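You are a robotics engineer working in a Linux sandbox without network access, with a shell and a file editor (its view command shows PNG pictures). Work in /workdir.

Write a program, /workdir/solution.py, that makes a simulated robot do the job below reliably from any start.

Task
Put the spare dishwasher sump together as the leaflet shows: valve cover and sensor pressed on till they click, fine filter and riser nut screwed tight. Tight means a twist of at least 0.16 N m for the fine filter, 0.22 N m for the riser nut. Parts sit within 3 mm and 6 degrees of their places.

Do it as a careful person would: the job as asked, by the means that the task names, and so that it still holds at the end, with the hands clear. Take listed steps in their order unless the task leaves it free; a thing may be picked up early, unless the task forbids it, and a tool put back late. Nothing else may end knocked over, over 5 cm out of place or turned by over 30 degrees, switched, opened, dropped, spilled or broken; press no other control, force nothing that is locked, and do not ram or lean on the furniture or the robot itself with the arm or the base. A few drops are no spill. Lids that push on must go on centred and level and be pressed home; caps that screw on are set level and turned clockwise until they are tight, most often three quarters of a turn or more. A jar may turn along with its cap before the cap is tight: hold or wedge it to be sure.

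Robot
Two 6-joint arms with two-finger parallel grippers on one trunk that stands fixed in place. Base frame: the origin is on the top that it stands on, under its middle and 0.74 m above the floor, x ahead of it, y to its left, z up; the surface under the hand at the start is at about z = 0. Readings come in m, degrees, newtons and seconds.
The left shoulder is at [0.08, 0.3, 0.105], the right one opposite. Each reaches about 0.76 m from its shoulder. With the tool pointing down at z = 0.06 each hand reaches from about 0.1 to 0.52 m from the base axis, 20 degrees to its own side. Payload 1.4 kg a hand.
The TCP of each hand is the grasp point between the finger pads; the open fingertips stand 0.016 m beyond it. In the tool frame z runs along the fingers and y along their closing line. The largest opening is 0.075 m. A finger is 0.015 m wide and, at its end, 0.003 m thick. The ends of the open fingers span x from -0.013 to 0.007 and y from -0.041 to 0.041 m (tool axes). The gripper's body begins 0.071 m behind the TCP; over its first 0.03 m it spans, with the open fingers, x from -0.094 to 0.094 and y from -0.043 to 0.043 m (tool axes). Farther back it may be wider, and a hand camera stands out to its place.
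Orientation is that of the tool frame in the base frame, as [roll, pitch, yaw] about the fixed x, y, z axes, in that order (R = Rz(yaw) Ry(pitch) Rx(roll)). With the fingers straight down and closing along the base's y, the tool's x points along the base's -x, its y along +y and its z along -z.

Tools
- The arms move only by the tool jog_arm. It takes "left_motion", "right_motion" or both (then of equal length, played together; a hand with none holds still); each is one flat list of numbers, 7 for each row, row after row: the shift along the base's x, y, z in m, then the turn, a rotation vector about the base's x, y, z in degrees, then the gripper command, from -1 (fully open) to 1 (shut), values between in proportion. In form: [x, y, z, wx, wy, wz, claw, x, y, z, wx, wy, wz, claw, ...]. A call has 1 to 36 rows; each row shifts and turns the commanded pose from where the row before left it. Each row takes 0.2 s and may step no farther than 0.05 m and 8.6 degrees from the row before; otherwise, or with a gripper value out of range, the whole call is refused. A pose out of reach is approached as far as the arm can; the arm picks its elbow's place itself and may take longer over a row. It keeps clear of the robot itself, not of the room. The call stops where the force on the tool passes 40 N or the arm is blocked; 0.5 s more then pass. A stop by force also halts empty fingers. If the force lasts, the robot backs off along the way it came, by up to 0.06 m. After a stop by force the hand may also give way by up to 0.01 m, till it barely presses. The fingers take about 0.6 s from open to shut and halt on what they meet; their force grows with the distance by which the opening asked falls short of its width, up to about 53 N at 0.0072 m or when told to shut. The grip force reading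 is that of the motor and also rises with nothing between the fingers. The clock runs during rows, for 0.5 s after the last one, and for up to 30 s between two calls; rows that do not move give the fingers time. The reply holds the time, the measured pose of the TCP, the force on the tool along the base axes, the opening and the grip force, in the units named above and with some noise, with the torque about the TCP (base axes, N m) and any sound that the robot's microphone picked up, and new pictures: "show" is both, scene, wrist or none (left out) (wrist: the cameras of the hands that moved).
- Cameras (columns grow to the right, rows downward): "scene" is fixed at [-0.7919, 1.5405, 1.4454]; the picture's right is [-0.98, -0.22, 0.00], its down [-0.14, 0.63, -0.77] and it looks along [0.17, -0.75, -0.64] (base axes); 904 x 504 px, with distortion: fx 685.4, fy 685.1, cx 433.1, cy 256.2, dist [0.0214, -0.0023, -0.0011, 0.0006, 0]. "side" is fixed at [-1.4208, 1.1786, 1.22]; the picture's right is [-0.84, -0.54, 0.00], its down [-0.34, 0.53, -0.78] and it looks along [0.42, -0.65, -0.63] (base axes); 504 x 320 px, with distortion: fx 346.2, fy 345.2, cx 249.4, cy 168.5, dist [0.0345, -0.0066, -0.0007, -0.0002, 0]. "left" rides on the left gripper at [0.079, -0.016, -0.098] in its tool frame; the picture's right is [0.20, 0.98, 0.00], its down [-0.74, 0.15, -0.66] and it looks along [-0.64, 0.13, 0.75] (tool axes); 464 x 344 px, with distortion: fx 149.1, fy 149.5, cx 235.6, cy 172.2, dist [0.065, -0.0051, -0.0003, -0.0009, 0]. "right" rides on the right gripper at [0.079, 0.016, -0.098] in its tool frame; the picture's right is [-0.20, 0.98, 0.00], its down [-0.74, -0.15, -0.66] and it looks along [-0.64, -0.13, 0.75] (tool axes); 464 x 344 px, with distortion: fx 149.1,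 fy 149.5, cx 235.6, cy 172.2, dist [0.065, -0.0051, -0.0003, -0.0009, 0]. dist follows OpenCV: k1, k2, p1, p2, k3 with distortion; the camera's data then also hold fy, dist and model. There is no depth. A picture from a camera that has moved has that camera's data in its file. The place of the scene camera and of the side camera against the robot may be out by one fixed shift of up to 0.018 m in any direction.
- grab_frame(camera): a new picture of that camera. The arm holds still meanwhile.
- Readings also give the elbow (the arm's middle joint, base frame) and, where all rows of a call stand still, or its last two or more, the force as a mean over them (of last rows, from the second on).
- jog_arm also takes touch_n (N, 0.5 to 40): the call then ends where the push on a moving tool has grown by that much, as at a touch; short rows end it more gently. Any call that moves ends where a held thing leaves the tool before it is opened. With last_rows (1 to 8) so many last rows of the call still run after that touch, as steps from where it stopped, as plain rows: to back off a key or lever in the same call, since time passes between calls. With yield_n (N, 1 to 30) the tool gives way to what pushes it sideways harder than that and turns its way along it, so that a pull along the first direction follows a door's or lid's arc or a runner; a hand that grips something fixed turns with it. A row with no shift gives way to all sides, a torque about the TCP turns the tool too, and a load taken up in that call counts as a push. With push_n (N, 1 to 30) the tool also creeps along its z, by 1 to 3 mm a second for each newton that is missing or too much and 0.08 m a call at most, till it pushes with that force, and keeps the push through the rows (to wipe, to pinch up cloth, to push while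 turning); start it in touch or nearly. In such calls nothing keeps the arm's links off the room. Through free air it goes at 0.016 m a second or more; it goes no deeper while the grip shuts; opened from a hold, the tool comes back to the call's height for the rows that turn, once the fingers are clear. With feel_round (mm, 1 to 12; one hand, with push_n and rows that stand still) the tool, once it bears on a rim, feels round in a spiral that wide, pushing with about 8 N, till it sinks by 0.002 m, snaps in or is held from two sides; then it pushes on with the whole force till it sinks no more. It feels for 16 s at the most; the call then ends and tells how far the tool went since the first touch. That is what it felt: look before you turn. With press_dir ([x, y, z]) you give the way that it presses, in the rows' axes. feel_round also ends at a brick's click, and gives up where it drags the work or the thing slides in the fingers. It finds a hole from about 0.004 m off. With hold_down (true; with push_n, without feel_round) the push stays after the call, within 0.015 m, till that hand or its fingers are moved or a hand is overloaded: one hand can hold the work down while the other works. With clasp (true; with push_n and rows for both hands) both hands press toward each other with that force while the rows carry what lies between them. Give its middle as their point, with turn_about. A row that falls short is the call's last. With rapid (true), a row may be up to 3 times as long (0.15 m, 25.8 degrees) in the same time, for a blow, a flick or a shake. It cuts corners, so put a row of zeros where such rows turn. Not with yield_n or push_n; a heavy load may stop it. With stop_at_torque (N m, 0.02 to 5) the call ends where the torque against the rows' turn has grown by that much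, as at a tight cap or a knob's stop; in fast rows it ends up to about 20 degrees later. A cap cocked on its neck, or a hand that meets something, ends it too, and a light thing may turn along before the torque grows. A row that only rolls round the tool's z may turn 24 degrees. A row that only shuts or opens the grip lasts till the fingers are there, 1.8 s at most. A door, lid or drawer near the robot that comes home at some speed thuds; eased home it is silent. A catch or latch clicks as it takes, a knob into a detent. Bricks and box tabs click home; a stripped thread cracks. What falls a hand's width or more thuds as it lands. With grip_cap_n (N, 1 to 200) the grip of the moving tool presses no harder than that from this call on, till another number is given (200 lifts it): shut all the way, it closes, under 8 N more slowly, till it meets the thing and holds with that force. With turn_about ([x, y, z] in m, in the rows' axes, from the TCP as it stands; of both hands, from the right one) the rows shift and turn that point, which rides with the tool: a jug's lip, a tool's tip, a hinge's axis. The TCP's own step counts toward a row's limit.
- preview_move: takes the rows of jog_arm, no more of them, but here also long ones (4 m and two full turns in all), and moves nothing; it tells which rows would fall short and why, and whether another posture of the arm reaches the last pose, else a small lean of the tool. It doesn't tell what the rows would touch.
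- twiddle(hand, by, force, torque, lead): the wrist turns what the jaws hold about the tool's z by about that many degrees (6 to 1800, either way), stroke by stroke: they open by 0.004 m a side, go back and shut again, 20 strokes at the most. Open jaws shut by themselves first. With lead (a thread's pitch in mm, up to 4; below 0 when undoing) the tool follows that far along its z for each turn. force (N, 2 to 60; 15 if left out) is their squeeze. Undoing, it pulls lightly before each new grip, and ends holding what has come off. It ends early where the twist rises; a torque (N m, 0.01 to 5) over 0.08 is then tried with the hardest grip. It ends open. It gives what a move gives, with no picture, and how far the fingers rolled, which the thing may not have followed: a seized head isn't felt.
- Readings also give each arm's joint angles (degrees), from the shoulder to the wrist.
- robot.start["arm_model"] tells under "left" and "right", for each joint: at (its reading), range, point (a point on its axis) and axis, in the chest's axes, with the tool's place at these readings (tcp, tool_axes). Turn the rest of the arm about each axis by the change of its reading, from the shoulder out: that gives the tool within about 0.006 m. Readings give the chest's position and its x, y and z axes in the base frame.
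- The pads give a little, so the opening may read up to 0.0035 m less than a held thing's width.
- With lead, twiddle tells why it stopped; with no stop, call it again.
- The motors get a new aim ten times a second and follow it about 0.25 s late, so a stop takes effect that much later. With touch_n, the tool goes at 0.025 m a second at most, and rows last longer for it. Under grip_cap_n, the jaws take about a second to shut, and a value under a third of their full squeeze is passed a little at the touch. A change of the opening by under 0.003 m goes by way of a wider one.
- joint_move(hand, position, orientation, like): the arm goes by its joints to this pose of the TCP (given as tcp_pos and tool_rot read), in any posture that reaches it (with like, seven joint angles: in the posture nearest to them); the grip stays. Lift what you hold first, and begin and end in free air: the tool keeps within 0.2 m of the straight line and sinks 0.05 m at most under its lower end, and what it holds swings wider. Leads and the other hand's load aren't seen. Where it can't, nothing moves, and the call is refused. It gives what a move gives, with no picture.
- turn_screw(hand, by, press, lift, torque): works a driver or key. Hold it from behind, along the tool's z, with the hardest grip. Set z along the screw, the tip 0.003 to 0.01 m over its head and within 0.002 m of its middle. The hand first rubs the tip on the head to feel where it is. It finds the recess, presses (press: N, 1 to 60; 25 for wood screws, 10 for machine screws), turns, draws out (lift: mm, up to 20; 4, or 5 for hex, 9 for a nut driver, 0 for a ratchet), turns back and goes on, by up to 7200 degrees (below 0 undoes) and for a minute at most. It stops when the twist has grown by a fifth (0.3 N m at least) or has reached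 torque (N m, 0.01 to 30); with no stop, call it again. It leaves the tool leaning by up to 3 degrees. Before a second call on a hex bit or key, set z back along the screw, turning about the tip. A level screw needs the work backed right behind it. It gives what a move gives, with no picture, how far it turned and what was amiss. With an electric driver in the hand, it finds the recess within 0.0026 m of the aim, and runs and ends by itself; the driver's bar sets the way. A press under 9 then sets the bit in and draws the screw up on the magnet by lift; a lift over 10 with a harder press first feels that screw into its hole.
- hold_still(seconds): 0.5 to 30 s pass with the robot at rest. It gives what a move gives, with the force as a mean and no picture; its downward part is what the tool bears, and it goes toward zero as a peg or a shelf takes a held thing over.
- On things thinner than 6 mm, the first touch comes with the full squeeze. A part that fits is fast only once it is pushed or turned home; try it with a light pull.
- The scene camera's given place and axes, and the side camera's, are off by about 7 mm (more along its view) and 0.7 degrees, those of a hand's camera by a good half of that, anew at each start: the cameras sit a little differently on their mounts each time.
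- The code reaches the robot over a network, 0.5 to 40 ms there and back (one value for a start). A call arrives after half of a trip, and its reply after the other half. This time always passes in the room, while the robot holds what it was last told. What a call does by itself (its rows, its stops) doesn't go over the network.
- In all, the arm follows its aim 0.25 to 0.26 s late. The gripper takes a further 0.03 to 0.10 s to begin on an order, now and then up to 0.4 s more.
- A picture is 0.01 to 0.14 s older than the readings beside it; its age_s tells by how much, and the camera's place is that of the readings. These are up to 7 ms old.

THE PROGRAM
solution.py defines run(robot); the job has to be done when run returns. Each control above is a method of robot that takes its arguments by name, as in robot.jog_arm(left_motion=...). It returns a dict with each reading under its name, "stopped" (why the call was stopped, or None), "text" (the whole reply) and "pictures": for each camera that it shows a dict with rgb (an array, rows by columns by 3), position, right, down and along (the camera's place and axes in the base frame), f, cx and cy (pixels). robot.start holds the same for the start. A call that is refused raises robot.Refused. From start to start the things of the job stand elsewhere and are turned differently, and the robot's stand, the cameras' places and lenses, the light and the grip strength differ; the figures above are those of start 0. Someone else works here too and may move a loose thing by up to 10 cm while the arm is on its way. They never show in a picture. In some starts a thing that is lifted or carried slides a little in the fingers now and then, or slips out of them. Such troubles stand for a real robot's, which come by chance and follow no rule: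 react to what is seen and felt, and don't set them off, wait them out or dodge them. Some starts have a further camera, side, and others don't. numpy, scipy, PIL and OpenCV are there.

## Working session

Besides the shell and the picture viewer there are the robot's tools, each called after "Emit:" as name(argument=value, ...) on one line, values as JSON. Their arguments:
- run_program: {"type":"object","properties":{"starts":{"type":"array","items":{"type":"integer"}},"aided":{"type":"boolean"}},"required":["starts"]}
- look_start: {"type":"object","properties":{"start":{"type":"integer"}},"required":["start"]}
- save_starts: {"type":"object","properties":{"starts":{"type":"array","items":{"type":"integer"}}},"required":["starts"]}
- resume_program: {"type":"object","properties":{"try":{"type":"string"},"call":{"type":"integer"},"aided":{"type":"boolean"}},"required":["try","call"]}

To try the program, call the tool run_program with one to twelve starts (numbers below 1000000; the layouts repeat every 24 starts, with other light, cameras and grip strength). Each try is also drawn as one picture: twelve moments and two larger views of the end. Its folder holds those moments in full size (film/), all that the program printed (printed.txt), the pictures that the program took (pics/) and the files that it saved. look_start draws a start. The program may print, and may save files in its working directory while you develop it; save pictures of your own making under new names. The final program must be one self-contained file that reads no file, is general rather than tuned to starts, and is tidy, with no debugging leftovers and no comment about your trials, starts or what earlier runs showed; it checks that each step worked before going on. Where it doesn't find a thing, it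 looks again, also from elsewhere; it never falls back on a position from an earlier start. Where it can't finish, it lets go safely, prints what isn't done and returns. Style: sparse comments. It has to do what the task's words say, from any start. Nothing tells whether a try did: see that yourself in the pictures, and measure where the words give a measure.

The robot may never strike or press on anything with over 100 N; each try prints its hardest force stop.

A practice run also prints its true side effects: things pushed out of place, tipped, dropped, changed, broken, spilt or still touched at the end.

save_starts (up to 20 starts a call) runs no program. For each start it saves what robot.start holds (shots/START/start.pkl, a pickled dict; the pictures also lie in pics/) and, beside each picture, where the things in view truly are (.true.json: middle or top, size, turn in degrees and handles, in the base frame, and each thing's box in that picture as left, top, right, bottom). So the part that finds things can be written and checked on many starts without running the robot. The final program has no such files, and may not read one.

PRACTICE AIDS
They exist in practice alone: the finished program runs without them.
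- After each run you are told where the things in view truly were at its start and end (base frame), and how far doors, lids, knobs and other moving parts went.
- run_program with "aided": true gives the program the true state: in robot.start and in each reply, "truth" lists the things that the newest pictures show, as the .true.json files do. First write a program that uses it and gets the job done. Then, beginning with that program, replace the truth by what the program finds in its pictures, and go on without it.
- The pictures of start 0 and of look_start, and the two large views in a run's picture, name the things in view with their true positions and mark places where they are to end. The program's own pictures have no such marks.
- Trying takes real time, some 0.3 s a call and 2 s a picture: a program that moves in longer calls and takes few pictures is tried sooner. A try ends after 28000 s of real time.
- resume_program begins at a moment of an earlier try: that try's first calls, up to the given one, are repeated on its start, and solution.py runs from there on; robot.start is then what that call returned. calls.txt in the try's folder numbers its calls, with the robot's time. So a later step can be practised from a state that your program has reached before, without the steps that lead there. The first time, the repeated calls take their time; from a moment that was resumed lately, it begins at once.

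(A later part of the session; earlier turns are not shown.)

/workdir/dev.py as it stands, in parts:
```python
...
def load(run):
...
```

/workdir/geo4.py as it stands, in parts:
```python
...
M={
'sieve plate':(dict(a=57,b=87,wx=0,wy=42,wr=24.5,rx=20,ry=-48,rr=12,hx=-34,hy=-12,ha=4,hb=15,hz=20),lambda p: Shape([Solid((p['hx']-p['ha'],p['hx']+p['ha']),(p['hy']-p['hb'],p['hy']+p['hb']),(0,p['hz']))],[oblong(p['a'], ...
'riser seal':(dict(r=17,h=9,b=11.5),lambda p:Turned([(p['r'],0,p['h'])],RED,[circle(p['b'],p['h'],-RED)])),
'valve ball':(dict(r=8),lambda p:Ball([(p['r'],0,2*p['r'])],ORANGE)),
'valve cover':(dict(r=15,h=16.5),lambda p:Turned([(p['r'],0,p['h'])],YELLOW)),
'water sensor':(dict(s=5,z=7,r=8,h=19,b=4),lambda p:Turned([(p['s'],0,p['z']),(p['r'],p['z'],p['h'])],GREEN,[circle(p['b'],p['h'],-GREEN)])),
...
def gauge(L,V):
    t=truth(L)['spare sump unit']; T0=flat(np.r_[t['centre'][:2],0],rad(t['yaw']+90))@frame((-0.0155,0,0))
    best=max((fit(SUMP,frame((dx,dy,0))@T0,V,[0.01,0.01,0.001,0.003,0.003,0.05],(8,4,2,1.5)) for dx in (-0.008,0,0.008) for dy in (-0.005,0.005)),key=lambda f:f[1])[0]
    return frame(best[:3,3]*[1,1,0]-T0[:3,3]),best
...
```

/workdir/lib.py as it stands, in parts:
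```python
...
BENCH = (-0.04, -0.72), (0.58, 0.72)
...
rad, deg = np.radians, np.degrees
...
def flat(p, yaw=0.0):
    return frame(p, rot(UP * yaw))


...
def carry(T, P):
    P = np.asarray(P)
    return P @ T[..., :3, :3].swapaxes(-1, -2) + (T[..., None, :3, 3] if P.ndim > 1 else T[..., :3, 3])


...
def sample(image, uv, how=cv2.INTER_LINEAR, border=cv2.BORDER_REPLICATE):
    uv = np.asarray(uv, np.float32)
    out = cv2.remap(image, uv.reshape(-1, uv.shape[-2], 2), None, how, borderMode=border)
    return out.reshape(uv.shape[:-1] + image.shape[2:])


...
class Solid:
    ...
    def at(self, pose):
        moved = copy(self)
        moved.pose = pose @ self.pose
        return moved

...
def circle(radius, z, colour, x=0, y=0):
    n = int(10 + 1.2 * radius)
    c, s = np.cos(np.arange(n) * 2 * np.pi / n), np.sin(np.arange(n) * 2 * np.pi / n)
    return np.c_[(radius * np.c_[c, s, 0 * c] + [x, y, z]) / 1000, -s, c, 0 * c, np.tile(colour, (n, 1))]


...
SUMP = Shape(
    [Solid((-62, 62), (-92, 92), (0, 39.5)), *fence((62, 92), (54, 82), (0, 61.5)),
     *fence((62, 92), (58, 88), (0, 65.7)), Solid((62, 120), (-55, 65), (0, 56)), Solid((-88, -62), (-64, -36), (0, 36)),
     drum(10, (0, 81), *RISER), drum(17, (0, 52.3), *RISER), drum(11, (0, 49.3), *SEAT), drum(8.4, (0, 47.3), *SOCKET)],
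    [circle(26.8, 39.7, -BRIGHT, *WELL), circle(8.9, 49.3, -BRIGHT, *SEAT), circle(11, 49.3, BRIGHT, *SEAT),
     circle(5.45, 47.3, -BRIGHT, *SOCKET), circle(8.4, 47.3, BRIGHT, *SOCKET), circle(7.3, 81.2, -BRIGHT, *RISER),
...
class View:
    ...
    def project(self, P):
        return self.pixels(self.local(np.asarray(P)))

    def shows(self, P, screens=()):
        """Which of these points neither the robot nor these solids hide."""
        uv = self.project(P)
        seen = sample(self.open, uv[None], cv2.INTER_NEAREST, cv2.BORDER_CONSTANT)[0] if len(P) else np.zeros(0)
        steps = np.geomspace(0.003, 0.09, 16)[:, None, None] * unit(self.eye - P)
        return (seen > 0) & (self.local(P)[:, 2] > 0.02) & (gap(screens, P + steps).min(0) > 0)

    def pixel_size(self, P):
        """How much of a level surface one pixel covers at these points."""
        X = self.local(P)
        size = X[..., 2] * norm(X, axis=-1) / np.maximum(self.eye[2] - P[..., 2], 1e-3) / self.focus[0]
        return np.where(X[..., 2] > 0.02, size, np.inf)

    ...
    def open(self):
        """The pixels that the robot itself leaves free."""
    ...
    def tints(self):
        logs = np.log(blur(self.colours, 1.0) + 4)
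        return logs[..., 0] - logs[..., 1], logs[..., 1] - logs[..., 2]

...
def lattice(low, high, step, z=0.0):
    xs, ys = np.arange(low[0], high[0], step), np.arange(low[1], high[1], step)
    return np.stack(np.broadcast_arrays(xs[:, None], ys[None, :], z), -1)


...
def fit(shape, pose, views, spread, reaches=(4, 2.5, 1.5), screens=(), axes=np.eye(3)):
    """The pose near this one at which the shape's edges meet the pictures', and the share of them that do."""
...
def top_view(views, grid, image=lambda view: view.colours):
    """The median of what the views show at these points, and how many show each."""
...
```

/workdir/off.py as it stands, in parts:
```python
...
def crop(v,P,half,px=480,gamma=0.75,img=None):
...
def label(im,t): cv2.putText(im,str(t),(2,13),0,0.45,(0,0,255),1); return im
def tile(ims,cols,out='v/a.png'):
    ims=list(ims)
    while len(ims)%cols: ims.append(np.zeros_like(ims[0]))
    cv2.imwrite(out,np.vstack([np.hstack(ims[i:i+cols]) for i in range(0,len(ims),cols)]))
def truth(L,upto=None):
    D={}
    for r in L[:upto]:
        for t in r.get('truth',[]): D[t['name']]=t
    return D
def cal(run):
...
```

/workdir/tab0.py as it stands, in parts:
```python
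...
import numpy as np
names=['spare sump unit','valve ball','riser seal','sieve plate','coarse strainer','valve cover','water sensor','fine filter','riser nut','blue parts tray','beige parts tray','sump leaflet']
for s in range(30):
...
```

```bash
cd /workdir && cat src/35_fit.py src/40_robot.py exp_common.py exp2.py build.py
```

```text
def trace(view, rows, reach):
    """Where these edges really lie in the picture, their normals there, and how clear they are."""
    uv = view.project(rows[:, :3])
    along = unit(view.project(rows[:, :3] + 1e-4 * rows[:, 3:6]) - uv)
    normal = along[:, ::-1] * [1, -1]
    steps = np.arange(-reach - 0.5, reach + 0.51, 0.5)
    profile = np.mean([sample(view.colours, (uv + a * along)[:, None] + steps[:, None] * normal[:, None],
                              cv2.INTER_CUBIC) for a in (-0.8, 0, 0.8)], 0)
    change = profile[:, 2:] - profile[:, :-2]
    slope = np.where(rows[:, 6:].any(1)[:, None], np.einsum("nsc,nc->ns", change, rows[:, 6:]),
                     norm(change, axis=-1) / 1.7)
    peak = np.clip((slope * np.exp(-0.5 * (steps[1:-1] / reach) ** 2)).argmax(1), 1, len(steps) - 4)
    a, b, c = (slope[np.arange(len(rows)), peak + k] for k in (-1, 0, 1))
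    shift = 0.25 * (a - c) / np.minimum(a - 2 * b + c, -1e-6)
    clear = np.clip(b / (profile.mean((1, 2)) + 20) / 0.1, 0, 1) ** 2 * (np.abs(shift) < 0.6)
    return uv + (steps[peak + 1] + np.clip(shift, -0.6, 0.6))[:, None] * normal, normal, clear


def visible_edges(shape, pose, view, screens):
    rows = shape.edges(carry(inv(pose), view.eye))
    seen = np.c_[carry(pose, rows[:, :3]), rows[:, 3:6] @ pose[:3, :3].T, rows[:, 6:]]
    keep = view.shows(seen[:, :3], screens)
    return rows[keep, :3], seen[keep]


def fit(shape, pose, views, spread, reaches=(4, 2.5, 1.5), screens=(), axes=np.eye(3)):
    """The pose near this one at which the shape's edges meet the pictures', and the share of them that do."""
    basis, x, start, share = np.kron(np.eye(2), axes) * spread, np.zeros(6), pose, 0.0
    for reach in reaches:
        marks = [(view, P, *trace(view, rows, reach)) for view in views
                 for P, rows in [visible_edges(shape, pose, view, screens)] if len(P)]
        if sum(len(mark[1]) for mark in marks) < 8:
            return pose, 0.0
        clear = np.concatenate([mark[-1] for mark in marks])
        for softness in (reach / 2, reach / 4, reach / 4):
            miss, J = [], []
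            for view, P, target, normal, _ in marks:
                P = carry(pose, P)
                uv = view.project(P)
                slope = ((view.project(P + 1e-5 * np.eye(3)[:, None]) - uv) * normal).sum(-1).T / 1e-5
                miss.append(((uv - target) * normal).sum(1))
                J.append(np.c_[slope, cross(P - pose[:3, 3], slope)] @ basis)
            miss, J = np.concatenate(miss), np.vstack(J)
            weighted = J.T * clear / (softness ** 2 + miss ** 2) / 2
            x -= np.linalg.solve(weighted @ J + np.eye(6), weighted @ miss + x)
            pose = nudged(start, basis @ x)
        share = np.mean((clear > 0.3) & (np.abs(miss) < 0.8))
    return pose, share


def top_view(views, grid, image=lambda view: view.colours):
    """The median of what the views show at these points, and how many show each."""
    layers = []
    for view in views:
        uv = view.project(grid)
        seen = sample(view.open, uv, cv2.INTER_NEAREST, cv2.BORDER_CONSTANT) & (view.pixel_size(grid) < 0.004)
        if seen.any():
            layer = sample(image(view), uv).reshape(grid.shape[:2] + (-1,))
            layers.append(np.where(seen[..., None], layer, np.float32(np.inf)))
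    layers = np.sort(layers, axis=0)
    count = np.isfinite(layers[..., :1]).sum(0)
    middle = np.take_along_axis(layers, np.stack([np.maximum(count - 1, 0) // 2, count // 2]), 0).mean(0)
    return np.where(count > 0, middle, 0), count[..., 0]


def search(shape, views, height=0.0, step=0.002):
    """The level pose at which the shape's edges stand out most in the top views."""
    levels, scores = np.round(shape.lines[:, 2] / 0.008), 0
    r = int(norm(shape.lines[:, :2], axis=1).max() / step) + 3
    yaws = rad(np.arange(0, 360, 3))
    for level in np.unique(levels):
        rows = shape.lines[levels == level]
        grid = lattice(*BENCH, step, height + rows[:, 2].mean())
        layer = np.log(top_view(views, grid)[0] @ BRIGHT + 20).astype(np.float32)
        slopes = np.dstack([np.tanh(g / 0.1) for g in np.gradient(blur(layer, 0.8))])
        slopes, found = np.pad(slopes, ((r, r), (r, r), (0, 0))), np.zeros((len(yaws),) + layer.shape, np.float32)
        for total, yaw in zip(found, yaws):
            R = rot(UP * yaw)
            places = np.round(rows[:, :3] @ R.T / step).astype(int) + r
            lefts = cross(UP, rows[:, 3:6] @ R.T) * rows[:, 6:].sum(1, keepdims=True)
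            kernel = np.zeros((2 * r + 1, 2 * r + 1, 2), np.float32)
            np.add.at(kernel, (places[:, 0], places[:, 1]), lefts[:, :2])
            total += cv2.matchTemplate(slopes, kernel, cv2.TM_CCORR)
        scores = scores + found
    k, i, j = np.unravel_index(scores.argmax(), scores.shape)
    return flat((*grid[i, j, :2], height), yaws[k])
OPEN = 0.075
CRUISE = 0.135


class Arm(Linkage):
    def __init__(self, start, side):
        super().__init__(start, side)
        self.opening, self.load = OPEN, None
        self.note(start)

    def note(self, reply):
        self.q, self.width = self.angles(reply), reply[self.side + "_grip_width"]
        self.force = np.array(reply[self.side + "_contact_force"])
        self.torque = np.array(reply[self.side + "_wrist_torque"])

    @property
    def pose(self):
        return self.true(self.q)

    def line(self, goal, q=None):
        """Joint angles along the straight way to this pose."""
        q = self.q if q is None else q
        start = self.true(q)
        way = offset(start, goal)
        path = [q]
        for share in np.linspace(0, 1, 2 + int(max(norm(way[:3]) / 0.012, norm(way[3:]) / 0.15)))[1:]:
            q, found = self.reach(nudged(start, share * way), q)
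            if not found:
                break
            path.append(q)

    def pace(self, path, speed):
        """How many rows it takes up to each point of the path."""
        poses = self.chain(path)[0]
        steps = offset(poses[:-1], poses[1:])
        effort = np.maximum(norm(steps[:, :3], axis=1) / (0.2 * speed), norm(steps[:, 3:], axis=1) / rad(7.5))
        return np.r_[0, np.cumsum(effort + 1e-6)]

    def rows(self, path, speed, count=None):
        path = np.vstack([self.q, path])
        pace = self.pace(path, speed)
        count = count or int(pace[-1]) + 1
        steps = np.minimum(1, 0.3 + 0.35 * np.minimum(np.arange(count + 2), np.arange(count + 2)[::-1]))
        steps = steps if count > 2 else np.ones(count)
        at = np.r_[0, np.cumsum(steps)] * pace[-1] / steps.sum()
        poses = self.chain(np.transpose([np.interp(at, pace, joint) for joint in path.T]))[0]
        moves = offset(poses[:-1], poses[1:])
        return np.c_[moves[:, :3], deg(moves[:, 3:]), np.full(len(moves), 1 - 2 * self.opening / OPEN)]

    def still(self, count=1):
        return np.tile([0, 0, 0, 0, 0, 0, 1 - 2 * self.opening / OPEN], (count, 1))


class Rig:
    """The two arms: moves that keep clear of what is known to stand about, and pictures."""

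    def __init__(self, robot):
        self.robot, self.reply = robot, robot.start
        self.arms = [Arm(robot.start, side) for side in ("left", "right")]
        self.furniture = [drum(45, (0, 900))] + [Solid((20, 100), (-105, 105), (0, 8)).at(frame(arm.foot * [0, 1, 0]))
                                                 for arm in self.arms]

    def other(self, arm):
        return self.arms[arm is self.arms[0]]

    def jog(self, motions, **options):
        for first in range(0, max(map(len, motions.values())), 36):
            calls = {arm.side + "_motion": rows[first:first + 36].ravel().tolist() for arm, rows in motions.items()}
            self.reply = self.robot.jog_arm(**calls, **options)
            for arm in self.arms:
                arm.note(self.reply)
            if self.reply["stopped"]:
                break
        return self.reply["stopped"]

    def follow(self, arm, path, speed=0.2, **options):
        return self.jog({arm: arm.rows(path, speed)}, **options)

    def snap(self, *arms):
        self.jog({arm: arm.still() for arm in arms}, show="wrist")
        return [View(arm, self.arms, self.reply) for arm in arms]

    def obstacles(self):
        return self.furniture

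    def room(self, arm, q, solids, width=None, load=None, alone=False):
        """How far the arm stays from these solids, and from the robot itself."""
        middles, radii = arm.body(q, arm.width if width is None else width, load)
        hand = middles[..., 10:, :]
        gaps = gap(solids + [drum(55, (0, 150)).at(frame(a.foot)) for a in self.arms], hand) - radii[10:]
        near = norm(hand[..., :15, None, :] - middles[..., None, :5, :], axis=-1) - radii[10:25, None] - 0.04
        room = np.minimum(gaps.min(-1), near.min((-1, -2)))
        room = np.minimum(room, (gap(solids, middles[..., 2:10, :]) - radii[2:10]).min(-1))
        if not alone:
            other = self.other(arm)
            balls, sizes = (a[:25] for a in other.body(other.q, other.width))
            near = norm(middles[..., :25, None, :] - balls, axis=-1) - radii[:25, None] - sizes - 0.01
            room = np.minimum(room, near.min((-1, -2)))
        return room

    def route(self, arm, goal):
        """Joint angles from here to the goal: straight if that is free, else up, across and down."""
        solids = self.obstacles()
        wanted = min(0.012, self.room(arm, np.array([arm.q, goal]), solids, load=arm.load).min() - 0.001)
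        best = -1, None
        for height, tucked in ((0, 0), (CRUISE, 0), (CRUISE + 0.03, 0), (CRUISE + 0.03, 1), (CRUISE + 0.08, 1)):
            up, down = (arm.line(nudged(T, np.r_[UP * max(0, height - T[2, 3]), 0, 0, 0]), q)
                        for q in (arm.q, goal) for T in [arm.true(q)])
            stops = [up[-1], down[-1]]
            if tucked:
                stops[1:1] = [np.r_[q[0], rad([5, 80, 70, 90]), q[5]] for q in stops]
            across = np.vstack([np.linspace(a, b, 24) for a, b in zip(stops, stops[1:])])
            room = self.room(arm, across, solids, load=arm.load).min()
            best = max(best, (room, np.vstack([up, across, down[::-1]])), key=lambda option: option[0])
            if room > (0.012 if height or norm(offset(arm.pose, arm.true(goal))[:3]) > 0.03 else wanted):
                break
        if best[0] < min(wanted, 0):
            raise Trouble(f"the {arm.side} arm finds no free way")
        return best[1]

    def travel(self, arm, goal):
        if self.follow(arm, self.route(arm, goal), 0.2 if arm.load is None else 0.13):
            raise Trouble(f"the {arm.side} arm met something on its way")

    def park(self, arm):
        spots = np.array([hand_pose(arm.foot + [0.17 * np.cos(a), 0.17 * np.sin(a), 0.2], a, 0.4)
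                          for a in arm.sign * rad([30, 15, 0, -15, -30])])
        q, found = arm.reach(spots)
        goal = q[np.argmax(np.minimum(self.room(arm, q, self.obstacles()), 0.03) - ~found)]
        if np.abs(goal - arm.q).max() > 0.05:
            self.travel(arm, goal)

    def claim(self, arm, goal):
        """Takes the arm there, after the other has made way."""
        self.park(self.other(arm))
        self.travel(arm, goal)

    def viewpoints(self, point, arms=None, count=2, height=0.125):
        """Free postures from which the point shows well, from sides as different as can be."""
        options = []
        for arm in arms or self.arms:
            goals = np.array([hand_pose((*point[:2] + ahead * np.array([np.cos(yaw), np.sin(yaw)]), height), yaw)
                              for yaw in rad(np.arange(0, 360, 20)) for ahead in (0.05, 0.0, -0.06, -0.13)])
            q, found = arm.reach(goals)
            found &= self.room(arm, q, self.obstacles(), OPEN, alone=True) > 0.012
            for angles, camera in zip(q[found], arm.true(q[found]) @ arm.mount):
                sight = point - camera[:3, 3]
                x, y, z = sight @ camera[:3, :3]
                if z > 0 and abs(x) < z and -0.9 * z < y < -0.15 * z:
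                    options.append([norm(sight) + 0.1 * norm(camera[:2, 2]), unit(sight), arm, angles])
        chosen = []
        while options and len(chosen) < count:
            options.sort(key=lambda option: -option[0])
            _, sight, arm, angles = options.pop()
            chosen.append((arm, angles))
            for option in options:
                option[0] += 0.1 * max(0, 1 - norm(option[1] - sight) / 0.6)
        return chosen
import pickle
np.set_printoptions(precision=4,suppress=True,linewidth=170)
class Spy:
    """records every call and reply"""
    def __init__(s,robot): s._r=robot; s.start=robot.start; s.Refused=robot.Refused; s.log=[robot.start]; s.calls=[None]
    def __getattr__(s,name):
        def call(**k):
            r=getattr(s._r,name)(**k); s.log.append(r); s.calls.append((name,k)); return r
        return call
    def save(s):
        pickle.dump(s.log,open('log.pkl','wb')); pickle.dump(s.calls,open('calls.pkl','wb'))
SURVEY = [((0.3, 0.21, 0.135), -20, 0, 0), ((0.31, 0.2, 0.135), 70, 0, 0), ((0.22, 0.19, 0.15), 55, 0, 0), ((0.2, 0.3, 0.13), 0, 0, -28),
          ((0.25, 0.17, 0.17), -35, 28, 0), ((0.2, 0.2, 0.125), -35, 0, 28), ((0.18, 0.15, 0.105), -55, 0, 0), ((0.22, 0.19, 0.15), -135, 0, 0), ((0.3, 0.2, 0.135), -110, -25, 0)]
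def run(robot):
    robot=Spy(robot); rig=Rig(robot); views=[View(a,rig.arms,robot.start) for a in rig.arms]
    try:
        for (x,y,z),yaw,pitch,roll in SURVEY:
            paths={a:np.linspace(a.q,a.reach(hand_pose((x,a.sign*y,z),rad(a.sign*yaw),rad(pitch),rad(a.sign*roll)))[0],20) for a in rig.arms}
            n=max(int(a.pace(p,0.2)[-1])+1 for a,p in paths.items())
            if rig.jog({a:a.rows(p,0.2,n) for a,p in paths.items()}): print('stopped',x,y,z)
            views+=rig.snap(*rig.arms)
        calibrate(rig.arms,views,True)
        T=search(SUMP,views[4:],step=0.003); T,s=fit(SUMP,T,views[4:],[0.005,0.005,0.001,0.003,0.003,0.05])
        x,y=T[:2,3]
        rig.furniture+=[Solid((0,300),(-1500,1500),(0,1500)).at(flat((x+0.665,y,0),a)) for a in rad([45,-45])]
        rig.furniture+=[Solid((0,200),(-225,225),(-100,285)).at(frame((x+0.205,y,0),rot([0,rad(19),0]))),Solid((-2000,2000),(-2000,2000),(-100,0))]
        rig.furniture+=[Solid((20,500),(-520,520),(0,70)).at(frame((0,y,0)))]+[s.at(T) for s in SUMP.solids]
        todo=[o for px,dy in ((0.14,-0.36),(0.36,-0.33),(0.15,-0.15),(0.38,-0.15),(x,0),(0.2,0.25),(0.36,0.25)) for o in rig.viewpoints(np.array([px,y+dy,0.01]))]
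        for arm in rig.arms[::-1]:
            mine=[q for a,q in todo if a is arm]
            while mine:
                q=mine.pop(int(np.argmin([np.abs(q-arm.q).max() for q in mine]))); rig.claim(arm,q); views+=rig.snap(arm)
        print(T[:2,3],round(deg(heading(T)),1),round(s,2),len(views),[k for r in robot.log for k in r if 'reach' in k])
    finally: robot.save()
"""python3 build.py [exp.py]: concatenates src/*.py (+ an experiment) into lib.py / solution.py"""
import glob,sys
def text(): return '\n\n\n'.join(open(f).read().strip('\n') for f in sorted(glob.glob('/workdir/src/*.py')))+'\n'
def lib():
    open('/workdir/lib.py','w').write(text())
if __name__=='__main__':
    lib(); t=text()
    for f in sys.argv[1:]: t+='\n\n'+open(f).read()
    open('/workdir/solution.py','w').write(t)
```

```bash
cd /workdir && cat geo4.py off.py fake.py; ls runs; ls start0 start0/pics
```

```text
from off import *
from scipy.optimize import least_squares
RED,ORANGE,YELLOW,GREEN,BLUE=np.array([(1,-1,0),(1,0,-1),(0.3,0.7,-1),(-1,1,0),(-1,0,1)])*0.7
M={
'sieve plate':(dict(a=57,b=87,wx=0,wy=42,wr=24.5,rx=20,ry=-48,rr=12,hx=-34,hy=-12,ha=4,hb=15,hz=20),lambda p: Shape([Solid((p['hx']-p['ha'],p['hx']+p['ha']),(p['hy']-p['hb'],p['hy']+p['hb']),(0,p['hz']))],[oblong(p['a'],p['b'],2,BRIGHT,spacing=8),circle(p['wr'],2,-BRIGHT,p['wx'],p['wy']),circle(p['rr'],2,-BRIGHT,p['rx'],p['ry']),oblong(p['ha'],p['hb'],2,-BRIGHT,p['hx'],p['hy'],5),oblong(p['ha'],p['hb'],p['hz'],-BRIGHT,p['hx'],p['hy'],5)])),
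'riser seal':(dict(r=17,h=9,b=11.5),lambda p:Turned([(p['r'],0,p['h'])],RED,[circle(p['b'],p['h'],-RED)])),
'valve ball':(dict(r=8),lambda p:Ball([(p['r'],0,2*p['r'])],ORANGE)),
'valve cover':(dict(r=15,h=16.5),lambda p:Turned([(p['r'],0,p['h'])],YELLOW)),
'water sensor':(dict(s=5,z=7,r=8,h=19,b=4),lambda p:Turned([(p['s'],0,p['z']),(p['r'],p['z'],p['h'])],GREEN,[circle(p['b'],p['h'],-GREEN)])),
'riser nut':(dict(r=18.7,h=18,b=11.5),lambda p:Turned([(p['r'],0,p['h'])],-BRIGHT,[circle(p['b'],p['h'],-BRIGHT)])),
'fine filter':(dict(s=23.5,z=48,f=29.5,z2=51,r=27.5,h=68,b=21),lambda p:Turned([(p['s'],0,p['z']),(p['f'],p['z'],p['z2']),(p['r'],p['z2'],p['h'])],ANY,[circle(p['b'],p['h'],-BRIGHT)])),
'coarse strainer':(dict(s=18,z=34,r=25,h=37),lambda p:Turned([(p['s'],0,p['z']),(p['r'],p['z'],p['h'])],BLUE,[],[Solid((-16,16),(-3.5,3.5),(37,50))])),
}
def gauge(L,V):
    t=truth(L)['spare sump unit']; T0=flat(np.r_[t['centre'][:2],0],rad(t['yaw']+90))@frame((-0.0155,0,0))
    best=max((fit(SUMP,frame((dx,dy,0))@T0,V,[0.01,0.01,0.001,0.003,0.003,0.05],(8,4,2,1.5)) for dx in (-0.008,0,0.008) for dy in (-0.005,0.005)),key=lambda f:f[1])[0]
    return frame(best[:3,3]*[1,1,0]-T0[:3,3]),best
if __name__=='__main__':
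  D=[cal(r) for r in ('008_start24','008_start33','008_start38','008_start41')]; G=[gauge(L,V) for L,a,V in D]; ims=[]
  for name,(p0,mk) in M.items():
    names=list(p0); x=np.array([p0[k] for k in names],float); sets=[]
    for (L,arms,V),(g,S) in zip(D,G):
        t=truth(L)[name]
        if t['tilt']>10: continue
        c=carry(g,t['centre']); z=t['foot_top_z'][0] if 'plate' not in name else c[2]-0.01
        W=sorted([v for v in V if v.shows(c[None],[s.at(S) for s in SUMP.solids])[0]],key=lambda v:v.pixel_size(c))[:9]
        sp=[0.005,0.005,0.0005,0.005,0.005,0.03] if 'plate' not in name else [0.005,0.005,0.005,0.05,0.05,0.05]
        T,s=max((fit(mk(p0),flat((c[0]+dx,c[1]+dy,z),rad(t['yaw']+90*('plate' in name))),W,sp,(6,4,2,1.5)) for dx in (-0.004,0.004) for dy in (-0.004,0.004)),key=lambda f:f[1]); sets.append([T,W,sp,s,z])
    for it in range(3):
        sh=mk(dict(zip(names,x))); O=[]
        for k,e in enumerate(sets):
            e[0],e[3]=fit(sh,e[0],e[1],e[2],(2,1.5))
            for v in e[1]:
                P,rows=visible_edges(sh,e[0],v,()); 
                if len(P): q,n,c=trace(v,rows,2); O.append((k,v,q,n,c))
        def res(y):
            sh=mk(dict(zip(names,y))); d=y[len(x):].reshape(-1,3); r=[(y[:len(x)]-[p0[k] for k in names])/1.5,(d/([3,3,0.3] if 'plate' not in name else 3)).ravel()]
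            for k,v,q,n,c in O:
                T=frame(d[k]/1000)@sets[k][0]; uv=v.project(carry(T,sh.edges(carry(inv(T),v.eye))[:,:3])); j=norm(uv-q[:,None],axis=-1).argmin(1); r.append(((uv[j]-q)*n).sum(1)*c/0.5)
            return np.concatenate(r)
        y=least_squares(res,np.r_[x,np.zeros(3*len(sets))],loss='cauchy',max_nfev=5).x; x=y[:len(x)]
        for e,d in zip(sets,y[len(x):].reshape(-1,3)): e[0]=frame(d/1000)@e[0]
    print(name,dict(zip(names,x.round(1).tolist())),[(round(float(e[3]),2),round(1000*float(e[0][2,3]-e[4]),1)) for e in sets])
    for e in sets[:3]:
        v=e[1][2]; im,f=crop(v,carry(e[0],[0,0,getattr(sh,'height',0)/2]),getattr(sh,'radius',0.06)*1.9,260); dots(im,f(visible_edges(sh,e[0],v,())[1][:,:3]),(255,0,255),1); ims.append(im)
  tile(ims,6)
import build; build.lib()
from lib import *
import pickle,sys,time,glob,json,os
np.set_printoptions(precision=4,suppress=True,linewidth=170)
def loadlog(run,upto=999):
    L=pickle.load(open(f'runs/{run}/log.pkl','rb')); arms=[Linkage(L[0],h) for h in ('left','right')]; V=[]
    for i,r in enumerate(L[:upto+1]):
        for a in arms:
            if a.side in r.get('pictures',{}): V.append(View(a,arms,r)); V[-1].i=i
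    return L,arms,V
def report(arms,V):
    for a in arms:
        t=a.errors; print(a.side[0],'dq',deg(t[:6]).round(1),'base',(1000*t[6:9]).round(1),deg(t[9:12]).round(2),'sag',deg(t[12:15]).round(2),'mount',(1000*t[15:18]).round(1),deg(t[18:]).round(2))
    d=np.array([v.slop for v in V]); print('  slop',(1000*d[:,:3].std(0)).round(2),deg(d[:,3:].std(0)).round(3))
def crop(v,P,half,px=480,gamma=0.75,img=None):
    P=np.array(P,float); d=P-v.eye; L=norm(d); z=d/L; x=np.cross(z,UP)
    if norm(x)<0.15: x=-v.pose[:3,0]; x=x-z*(x@z)
    x/=norm(x); y=np.cross(z,x); s=(np.arange(px)-px/2+0.5)/px*2*half
    uv=v.project(P+s[None,:,None]*x+s[:,None,None]*y)
    im=sample(v.colours if img is None else img,uv,cv2.INTER_CUBIC,cv2.BORDER_CONSTANT).clip(0,255)
    eye=v.eye.copy()
    f=lambda Q: (lambda w:(np.stack([w@x,w@y],-1)/(w@z)[...,None]*L/(2*half)*px+px/2-0.5))(np.asarray(Q)-eye)
    return np.ascontiguousarray((255*(im[...,::-1]/255.)**gamma).astype(np.uint8)),f
def dots(im,uv,col=(0,0,255),r=1.2):
    for q in np.reshape(uv,(-1,2)):
        if np.abs(q).max()<5000: cv2.circle(im,tuple((q*16).astype(int)),int(r*16),col,-1,cv2.LINE_AA,4)
def label(im,t): cv2.putText(im,str(t),(2,13),0,0.45,(0,0,255),1); return im
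def tile(ims,cols,out='v/a.png'):
    ims=list(ims)
    while len(ims)%cols: ims.append(np.zeros_like(ims[0]))
    cv2.imwrite(out,np.vstack([np.hstack(ims[i:i+cols]) for i in range(0,len(ims),cols)]))
def truth(L,upto=None):
    D={}
    for r in L[:upto]:
        for t in r.get('truth',[]): D[t['name']]=t
    return D
def cal(run):
    f=f'runs/{run}/cal.pkl'; L,arms,V=loadlog(run)
    if not os.path.exists(f):
        calibrate(arms,V[:20],True)
        for v in V: v.update()
        calibrate(arms,V[:40],False); pickle.dump(([a.errors for a in arms],[v.slop for v in V]),open(f,'wb'))
    E,S=pickle.load(open(f,'rb'))
    for a,e in zip(arms,E): a.errors=e
    for v,s in zip(V,S): v.slop=s; v.update()
    return L,arms,V
"""kinematic stand-in for the robot, to catch plain bugs before a real try"""
from off import *
class Fake:
    class Refused(Exception): pass
    def __init__(s,n):
        s.start=pickle.load(open(f'shots/{n}/start.pkl','rb')); s.r=dict(s.start); s.A={h:Linkage(s.start,h) for h in ('left','right')}; s.q={h:a.angles(s.start) for h,a in s.A.items()}; s.path={h:[] for h in s.A}; s.t=0
    def jog_arm(s,**k):
        r=dict(s.r); r['pictures']=s.start['pictures']
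        for h,a in s.A.items():
            rows=np.reshape(k.get(h+'_motion',[]),(-1,7)); T=a.chain(s.q[h])[0]; assert len(rows)<=36
            for row in rows:
                assert norm(row[:3])<=0.05 and norm(row[3:6])<=8.6,row
                T=nudged(T,np.r_[row[:3],rad(row[3:6])]); s.q[h],ok=a.solve(T,s.q[h],a.chain); assert ok and a.slack(s.q[h])>0,(h,deg(s.q[h])); s.path[h].append(T[:3,3])
                r[h+'_grip_width']=(1-row[6])/2*0.075
            r[h+'_tcp_pos']=T[:3,3]; r[h+'_tool_rot']=Rotation.from_matrix(T[:3,:3]).as_euler('xyz',degrees=True); r[h+'_joint angles']=deg(np.insert(s.q[h],2,0)); n=len(rows) or locals().get('n',0)
        s.t+=0.5+0.2*n; r['t']=s.t; s.r=r; return r
002_start1
004_start0
005_start0
005_start8
006_start0
006_start1
006_start2
006_start3
006_start5
006_start7
007_start0
008_start24
008_start26
008_start30
008_start33
008_start38
008_start41
start0:
pics

start0/pics:
000_left.json
000_left.png
000_right.json
000_right.png
000_scene.json
000_scene.png
000_side.json
000_side.png
```

View /workdir/start0/pics/000_scene.png

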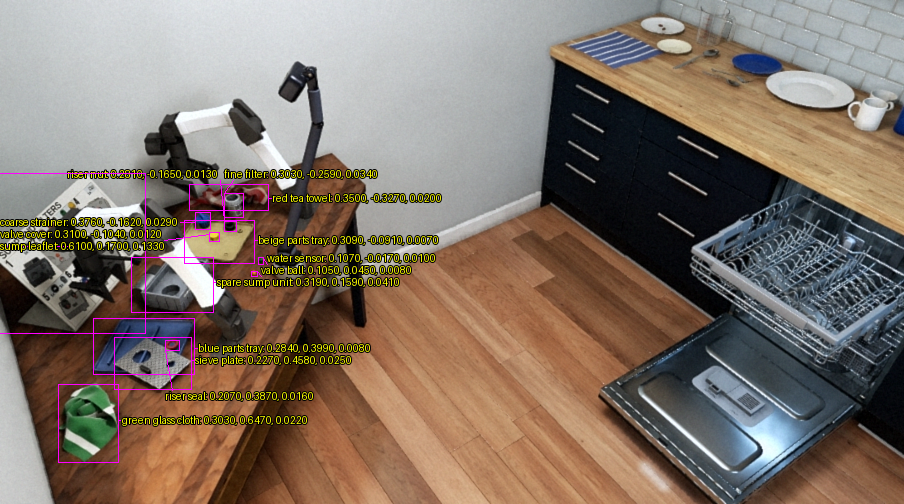

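```bash
cd /workdir && cat > t1.py <<'E'
from off import *
ims=[]
for r in ('008_start24','008_start33','008_start38'):
    L,arms,V=cal(r)
    g=lattice(*BENCH,0.0012,0.008)
    t=time.time(); im,c=top_view(V,g); print(time.time()-t)
    ims.append(np.ascontiguousarray((255*(im[::-1,::-1,::-1]/255)**0.75).astype(np.uint8)))
tile(ims,1)
E
python3 t1.py
```

```text
2.91137957572937
2.645336151123047
2.620269298553467
```

View /workdir/v/a.png

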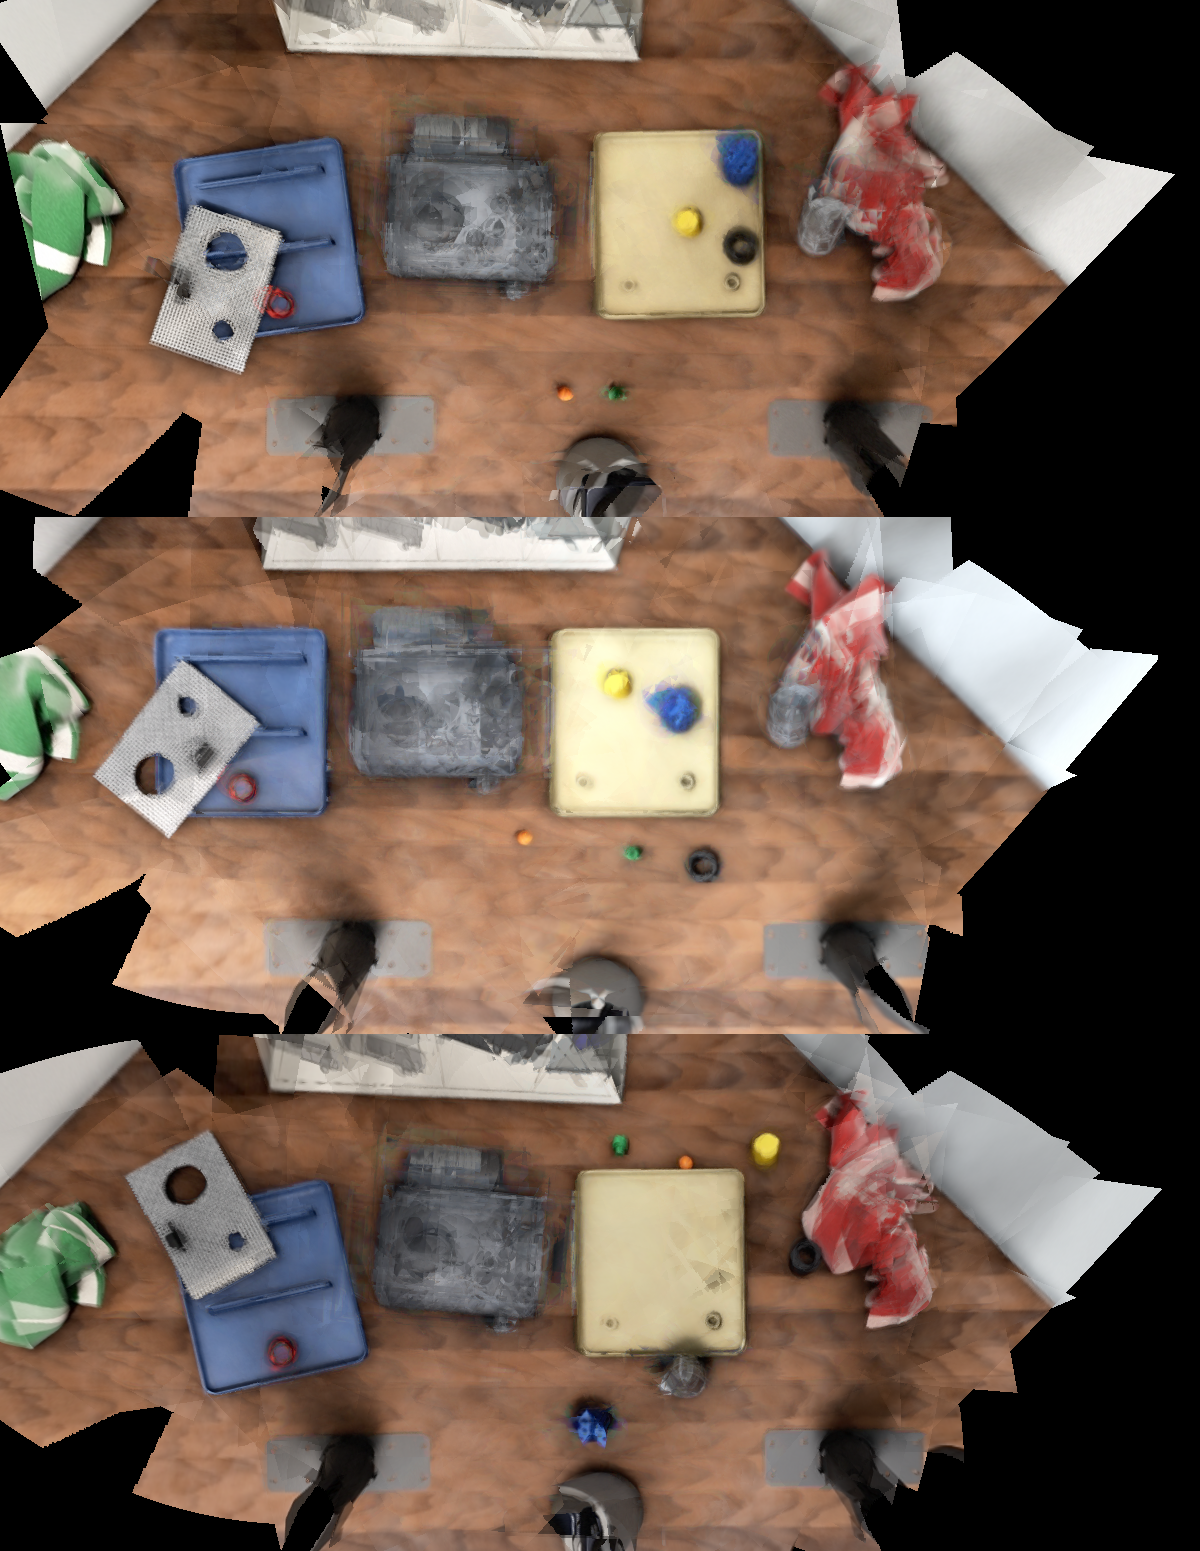

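```bash
cd /workdir && cat > t2.py <<'E'
from geo4 import *
runs=['008_start%d'%n for n in (24,26,30,33,38,41)]
import collections
S=collections.defaultdict(list); POS={}
for r in runs:
    L,arms,V=cal(r); g,Ts=gauge(L,V); POS[r]={'sump':Ts}
    for name,(p0,mk) in M.items():
        t=truth(L)[name]; c=carry(g,t['centre']); sh=mk(p0)
        W=sorted([v for v in V if v.shows(c[None],[s.at(Ts) for s in SUMP.solids])[0]],key=lambda v:v.pixel_size(c))[:9]
        z=t['foot_top_z'][0] if 'plate' not in name else c[2]-0.01
        sp=[0.005,0.005,0.0005,0.005,0.005,0.03] if 'plate' not in name else [0.005,0.005,0.005,0.05,0.05,0.05]
        T,s=max((fit(sh,flat((c[0]+dx,c[1]+dy,z),rad(t['yaw']+90*('plate' in name))),W,sp,(6,4,2,1.5)) for dx in (-0.004,0.004) for dy in (-0.004,0.004)),key=lambda f:f[1])
        POS[r][name]=T
        if 'plate' in name: P=carry(T,np.random.uniform([-0.02,-0.03,0.002],[0.05,0.01,0.002],(200,3)))
        else:
            a=np.random.uniform(0,7,200); rr=sh.radius*{'riser seal':0.83,'riser nut':0.8}.get(name,0.5); P=carry(T,np.c_[rr*np.cos(a),rr*np.sin(a),np.random.uniform(0.4,0.7,200)*sh.height])
        for v in W:
            uv=v.project(P[v.shows(P)])
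            if len(uv): S[name].append(np.c_[sample(v.tints[0],uv[None])[0],sample(v.tints[1],uv[None])[0],sample(v.light,uv[None])[0]])
    for name,off in (('beige parts tray',0),('blue parts tray',0),('red tea towel',0),('green glass cloth',0),('spare sump unit',0)):
        t=truth(L).get(name)
        if not t: continue
        P=carry(g,t['centre'])+np.random.uniform(-0.03,0.03,(100,3))*[1,1,0]
        for v in V:
            uv=v.project(P[v.shows(P)&(v.pixel_size(P)<0.003)])
            if len(uv): S[name].append(np.c_[sample(v.tints[0],uv[None])[0],sample(v.tints[1],uv[None])[0],sample(v.light,uv[None])[0]])
    P=lattice((0.12,-0.3),(0.2,0.3),0.01).reshape(-1,3)
    for v in V:
        uv=v.project(P[v.shows(P)&(v.pixel_size(P)<0.003)])
        if len(uv): S['wood'].append(np.c_[sample(v.tints[0],uv[None])[0],sample(v.tints[1],uv[None])[0],sample(v.light,uv[None])[0]])
pickle.dump(POS,open('pos.pkl','wb'))
im=np.full((800,1000,3),255,np.uint8); cols={'sieve plate':(160,160,160),'riser seal':(0,0,255),'valve ball':(0,140,255),'valve cover':(0,200,200),'water sensor':(0,200,0),'riser nut':(0,0,0),'fine filter':(120,80,120),'coarse strainer':(255,0,0),'beige parts tray':(120,190,210),'blue parts tray':(255,200,100),'red tea towel':(200,100,255),'green glass cloth':(100,100,0),'spare sump unit':(90,90,90),'wood':(30,70,120)}
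for k,v in S.items():
    v=np.vstack(v); print(k.ljust(18),*[np.percentile(v[:,i],[5,25,50,75,95]).round(2) for i in range(3)])
    for a,b,l in v[np.random.choice(len(v),900)]: cv2.circle(im,(int(450+a*200),int(500-b*200)),1,cols[k],-1)
for t in np.arange(-2,2.6,0.5): cv2.putText(im,str(t),(int(450+t*200),795),0,0.4,(0,0,0)); cv2.putText(im,str(t),(0,int(500-t*200)),0,0.4,(0,0,0))
cv2.imwrite('v/a.png',im)
E
time python3 t2.py
```

```text
sieve plate        [-0.06 -0.    0.01  0.02  0.04] [-0.03 -0.    0.    0.02  0.04] [4.46 4.85 5.05 5.22 5.49]
riser seal         [0.88 1.14 1.34 1.49 1.71] [-0.2  -0.03  0.08  0.13  0.19] [3.41 4.14 4.44 4.68 4.86]
valve ball         [0.33 0.49 0.61 0.76 0.95] [0.62 0.79 0.92 1.06 1.25] [4.24 4.75 4.95 5.09 5.21]
valve cover        [-0.    0.05  0.12  0.17  0.26] [0.65 0.91 1.15 1.28 1.45] [4.54 5.03 5.18 5.3  5.37]
water sensor       [-1.31 -1.04 -0.82 -0.64 -0.42] [0.37 0.51 0.63 0.77 1.09] [2.91 3.61 4.16 4.59 5.01]
riser nut          [-0.03  0.01  0.04  0.09  0.22] [-0.08 -0.03 -0.    0.06  0.19] [2.23 2.98 3.77 4.27 4.82]
fine filter        [-0.16 -0.08 -0.04  0.    0.07] [-0.14 -0.07 -0.04 -0.    0.09] [3.17 3.95 4.64 5.12 5.43]
coarse strainer    [-1.08 -0.78 -0.67 -0.53 -0.15] [-1.12 -0.92 -0.8  -0.68 -0.32] [3.17 3.95 4.43 4.72 5.1 ]
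beige parts tray   [0.   0.04 0.1  0.14 0.21] [0.19 0.25 0.32 0.41 1.25] [4.45 5.02 5.2  5.29 5.49]
blue parts tray    [-0.33 -0.25 -0.2  -0.08  0.02] [-0.49 -0.39 -0.34 -0.19  0.03] [3.51 4.29 4.65 4.93 5.4 ]
red tea towel      [0.07 0.35 1.02 1.4  1.76] [-0.    0.04  0.07  0.11  0.19] [3.75 4.22 4.5  4.82 5.25]
green glass cloth  [-0.86 -0.77 -0.7  -0.55 -0.3 ] [0.29 0.49 0.61 0.66 0.75] [3.52 4.06 4.29 4.52 4.83]
spare sump unit    [-0.11 -0.05 -0.02 -0.01  0.01] [-0.11 -0.07 -0.05 -0.03 -0.01] [3.52 4.34 4.7  5.04 5.29]
wood               [-0.    0.35  0.41  0.46  0.52] [-0.03  0.28  0.33  0.38  0.46] [3.81 4.4  4.58 4.76 5.08]
real	0m21.533s
user	0m21.478s
sys	0m0.208s
```

View /workdir/v/a.png

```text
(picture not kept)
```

```bash
cd /workdir
cat > t3.py <<'E'
from geo4 import *
POS=pickle.load(open('pos.pkl','rb')); ims=[]
for r,names in (('008_start24',['water sensor','riser seal','valve cover']),('008_start33',['water sensor','riser seal']),('008_start38',['water sensor'])):
    L,arms,V=cal(r)
    for n in names:
        c=carry(POS[r][n],[0,0,0.008]); W=sorted([v for v in V if v.shows(c[None])[0]],key=lambda v:v.pixel_size(c))[:7]
        for v in W: ims.append(label(crop(v,c,0.026,190)[0],'%.2f'%(1000*v.pixel_size(c))))
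tile(ims,7)
E
python3 t3.py
```

```text
(no output)
```

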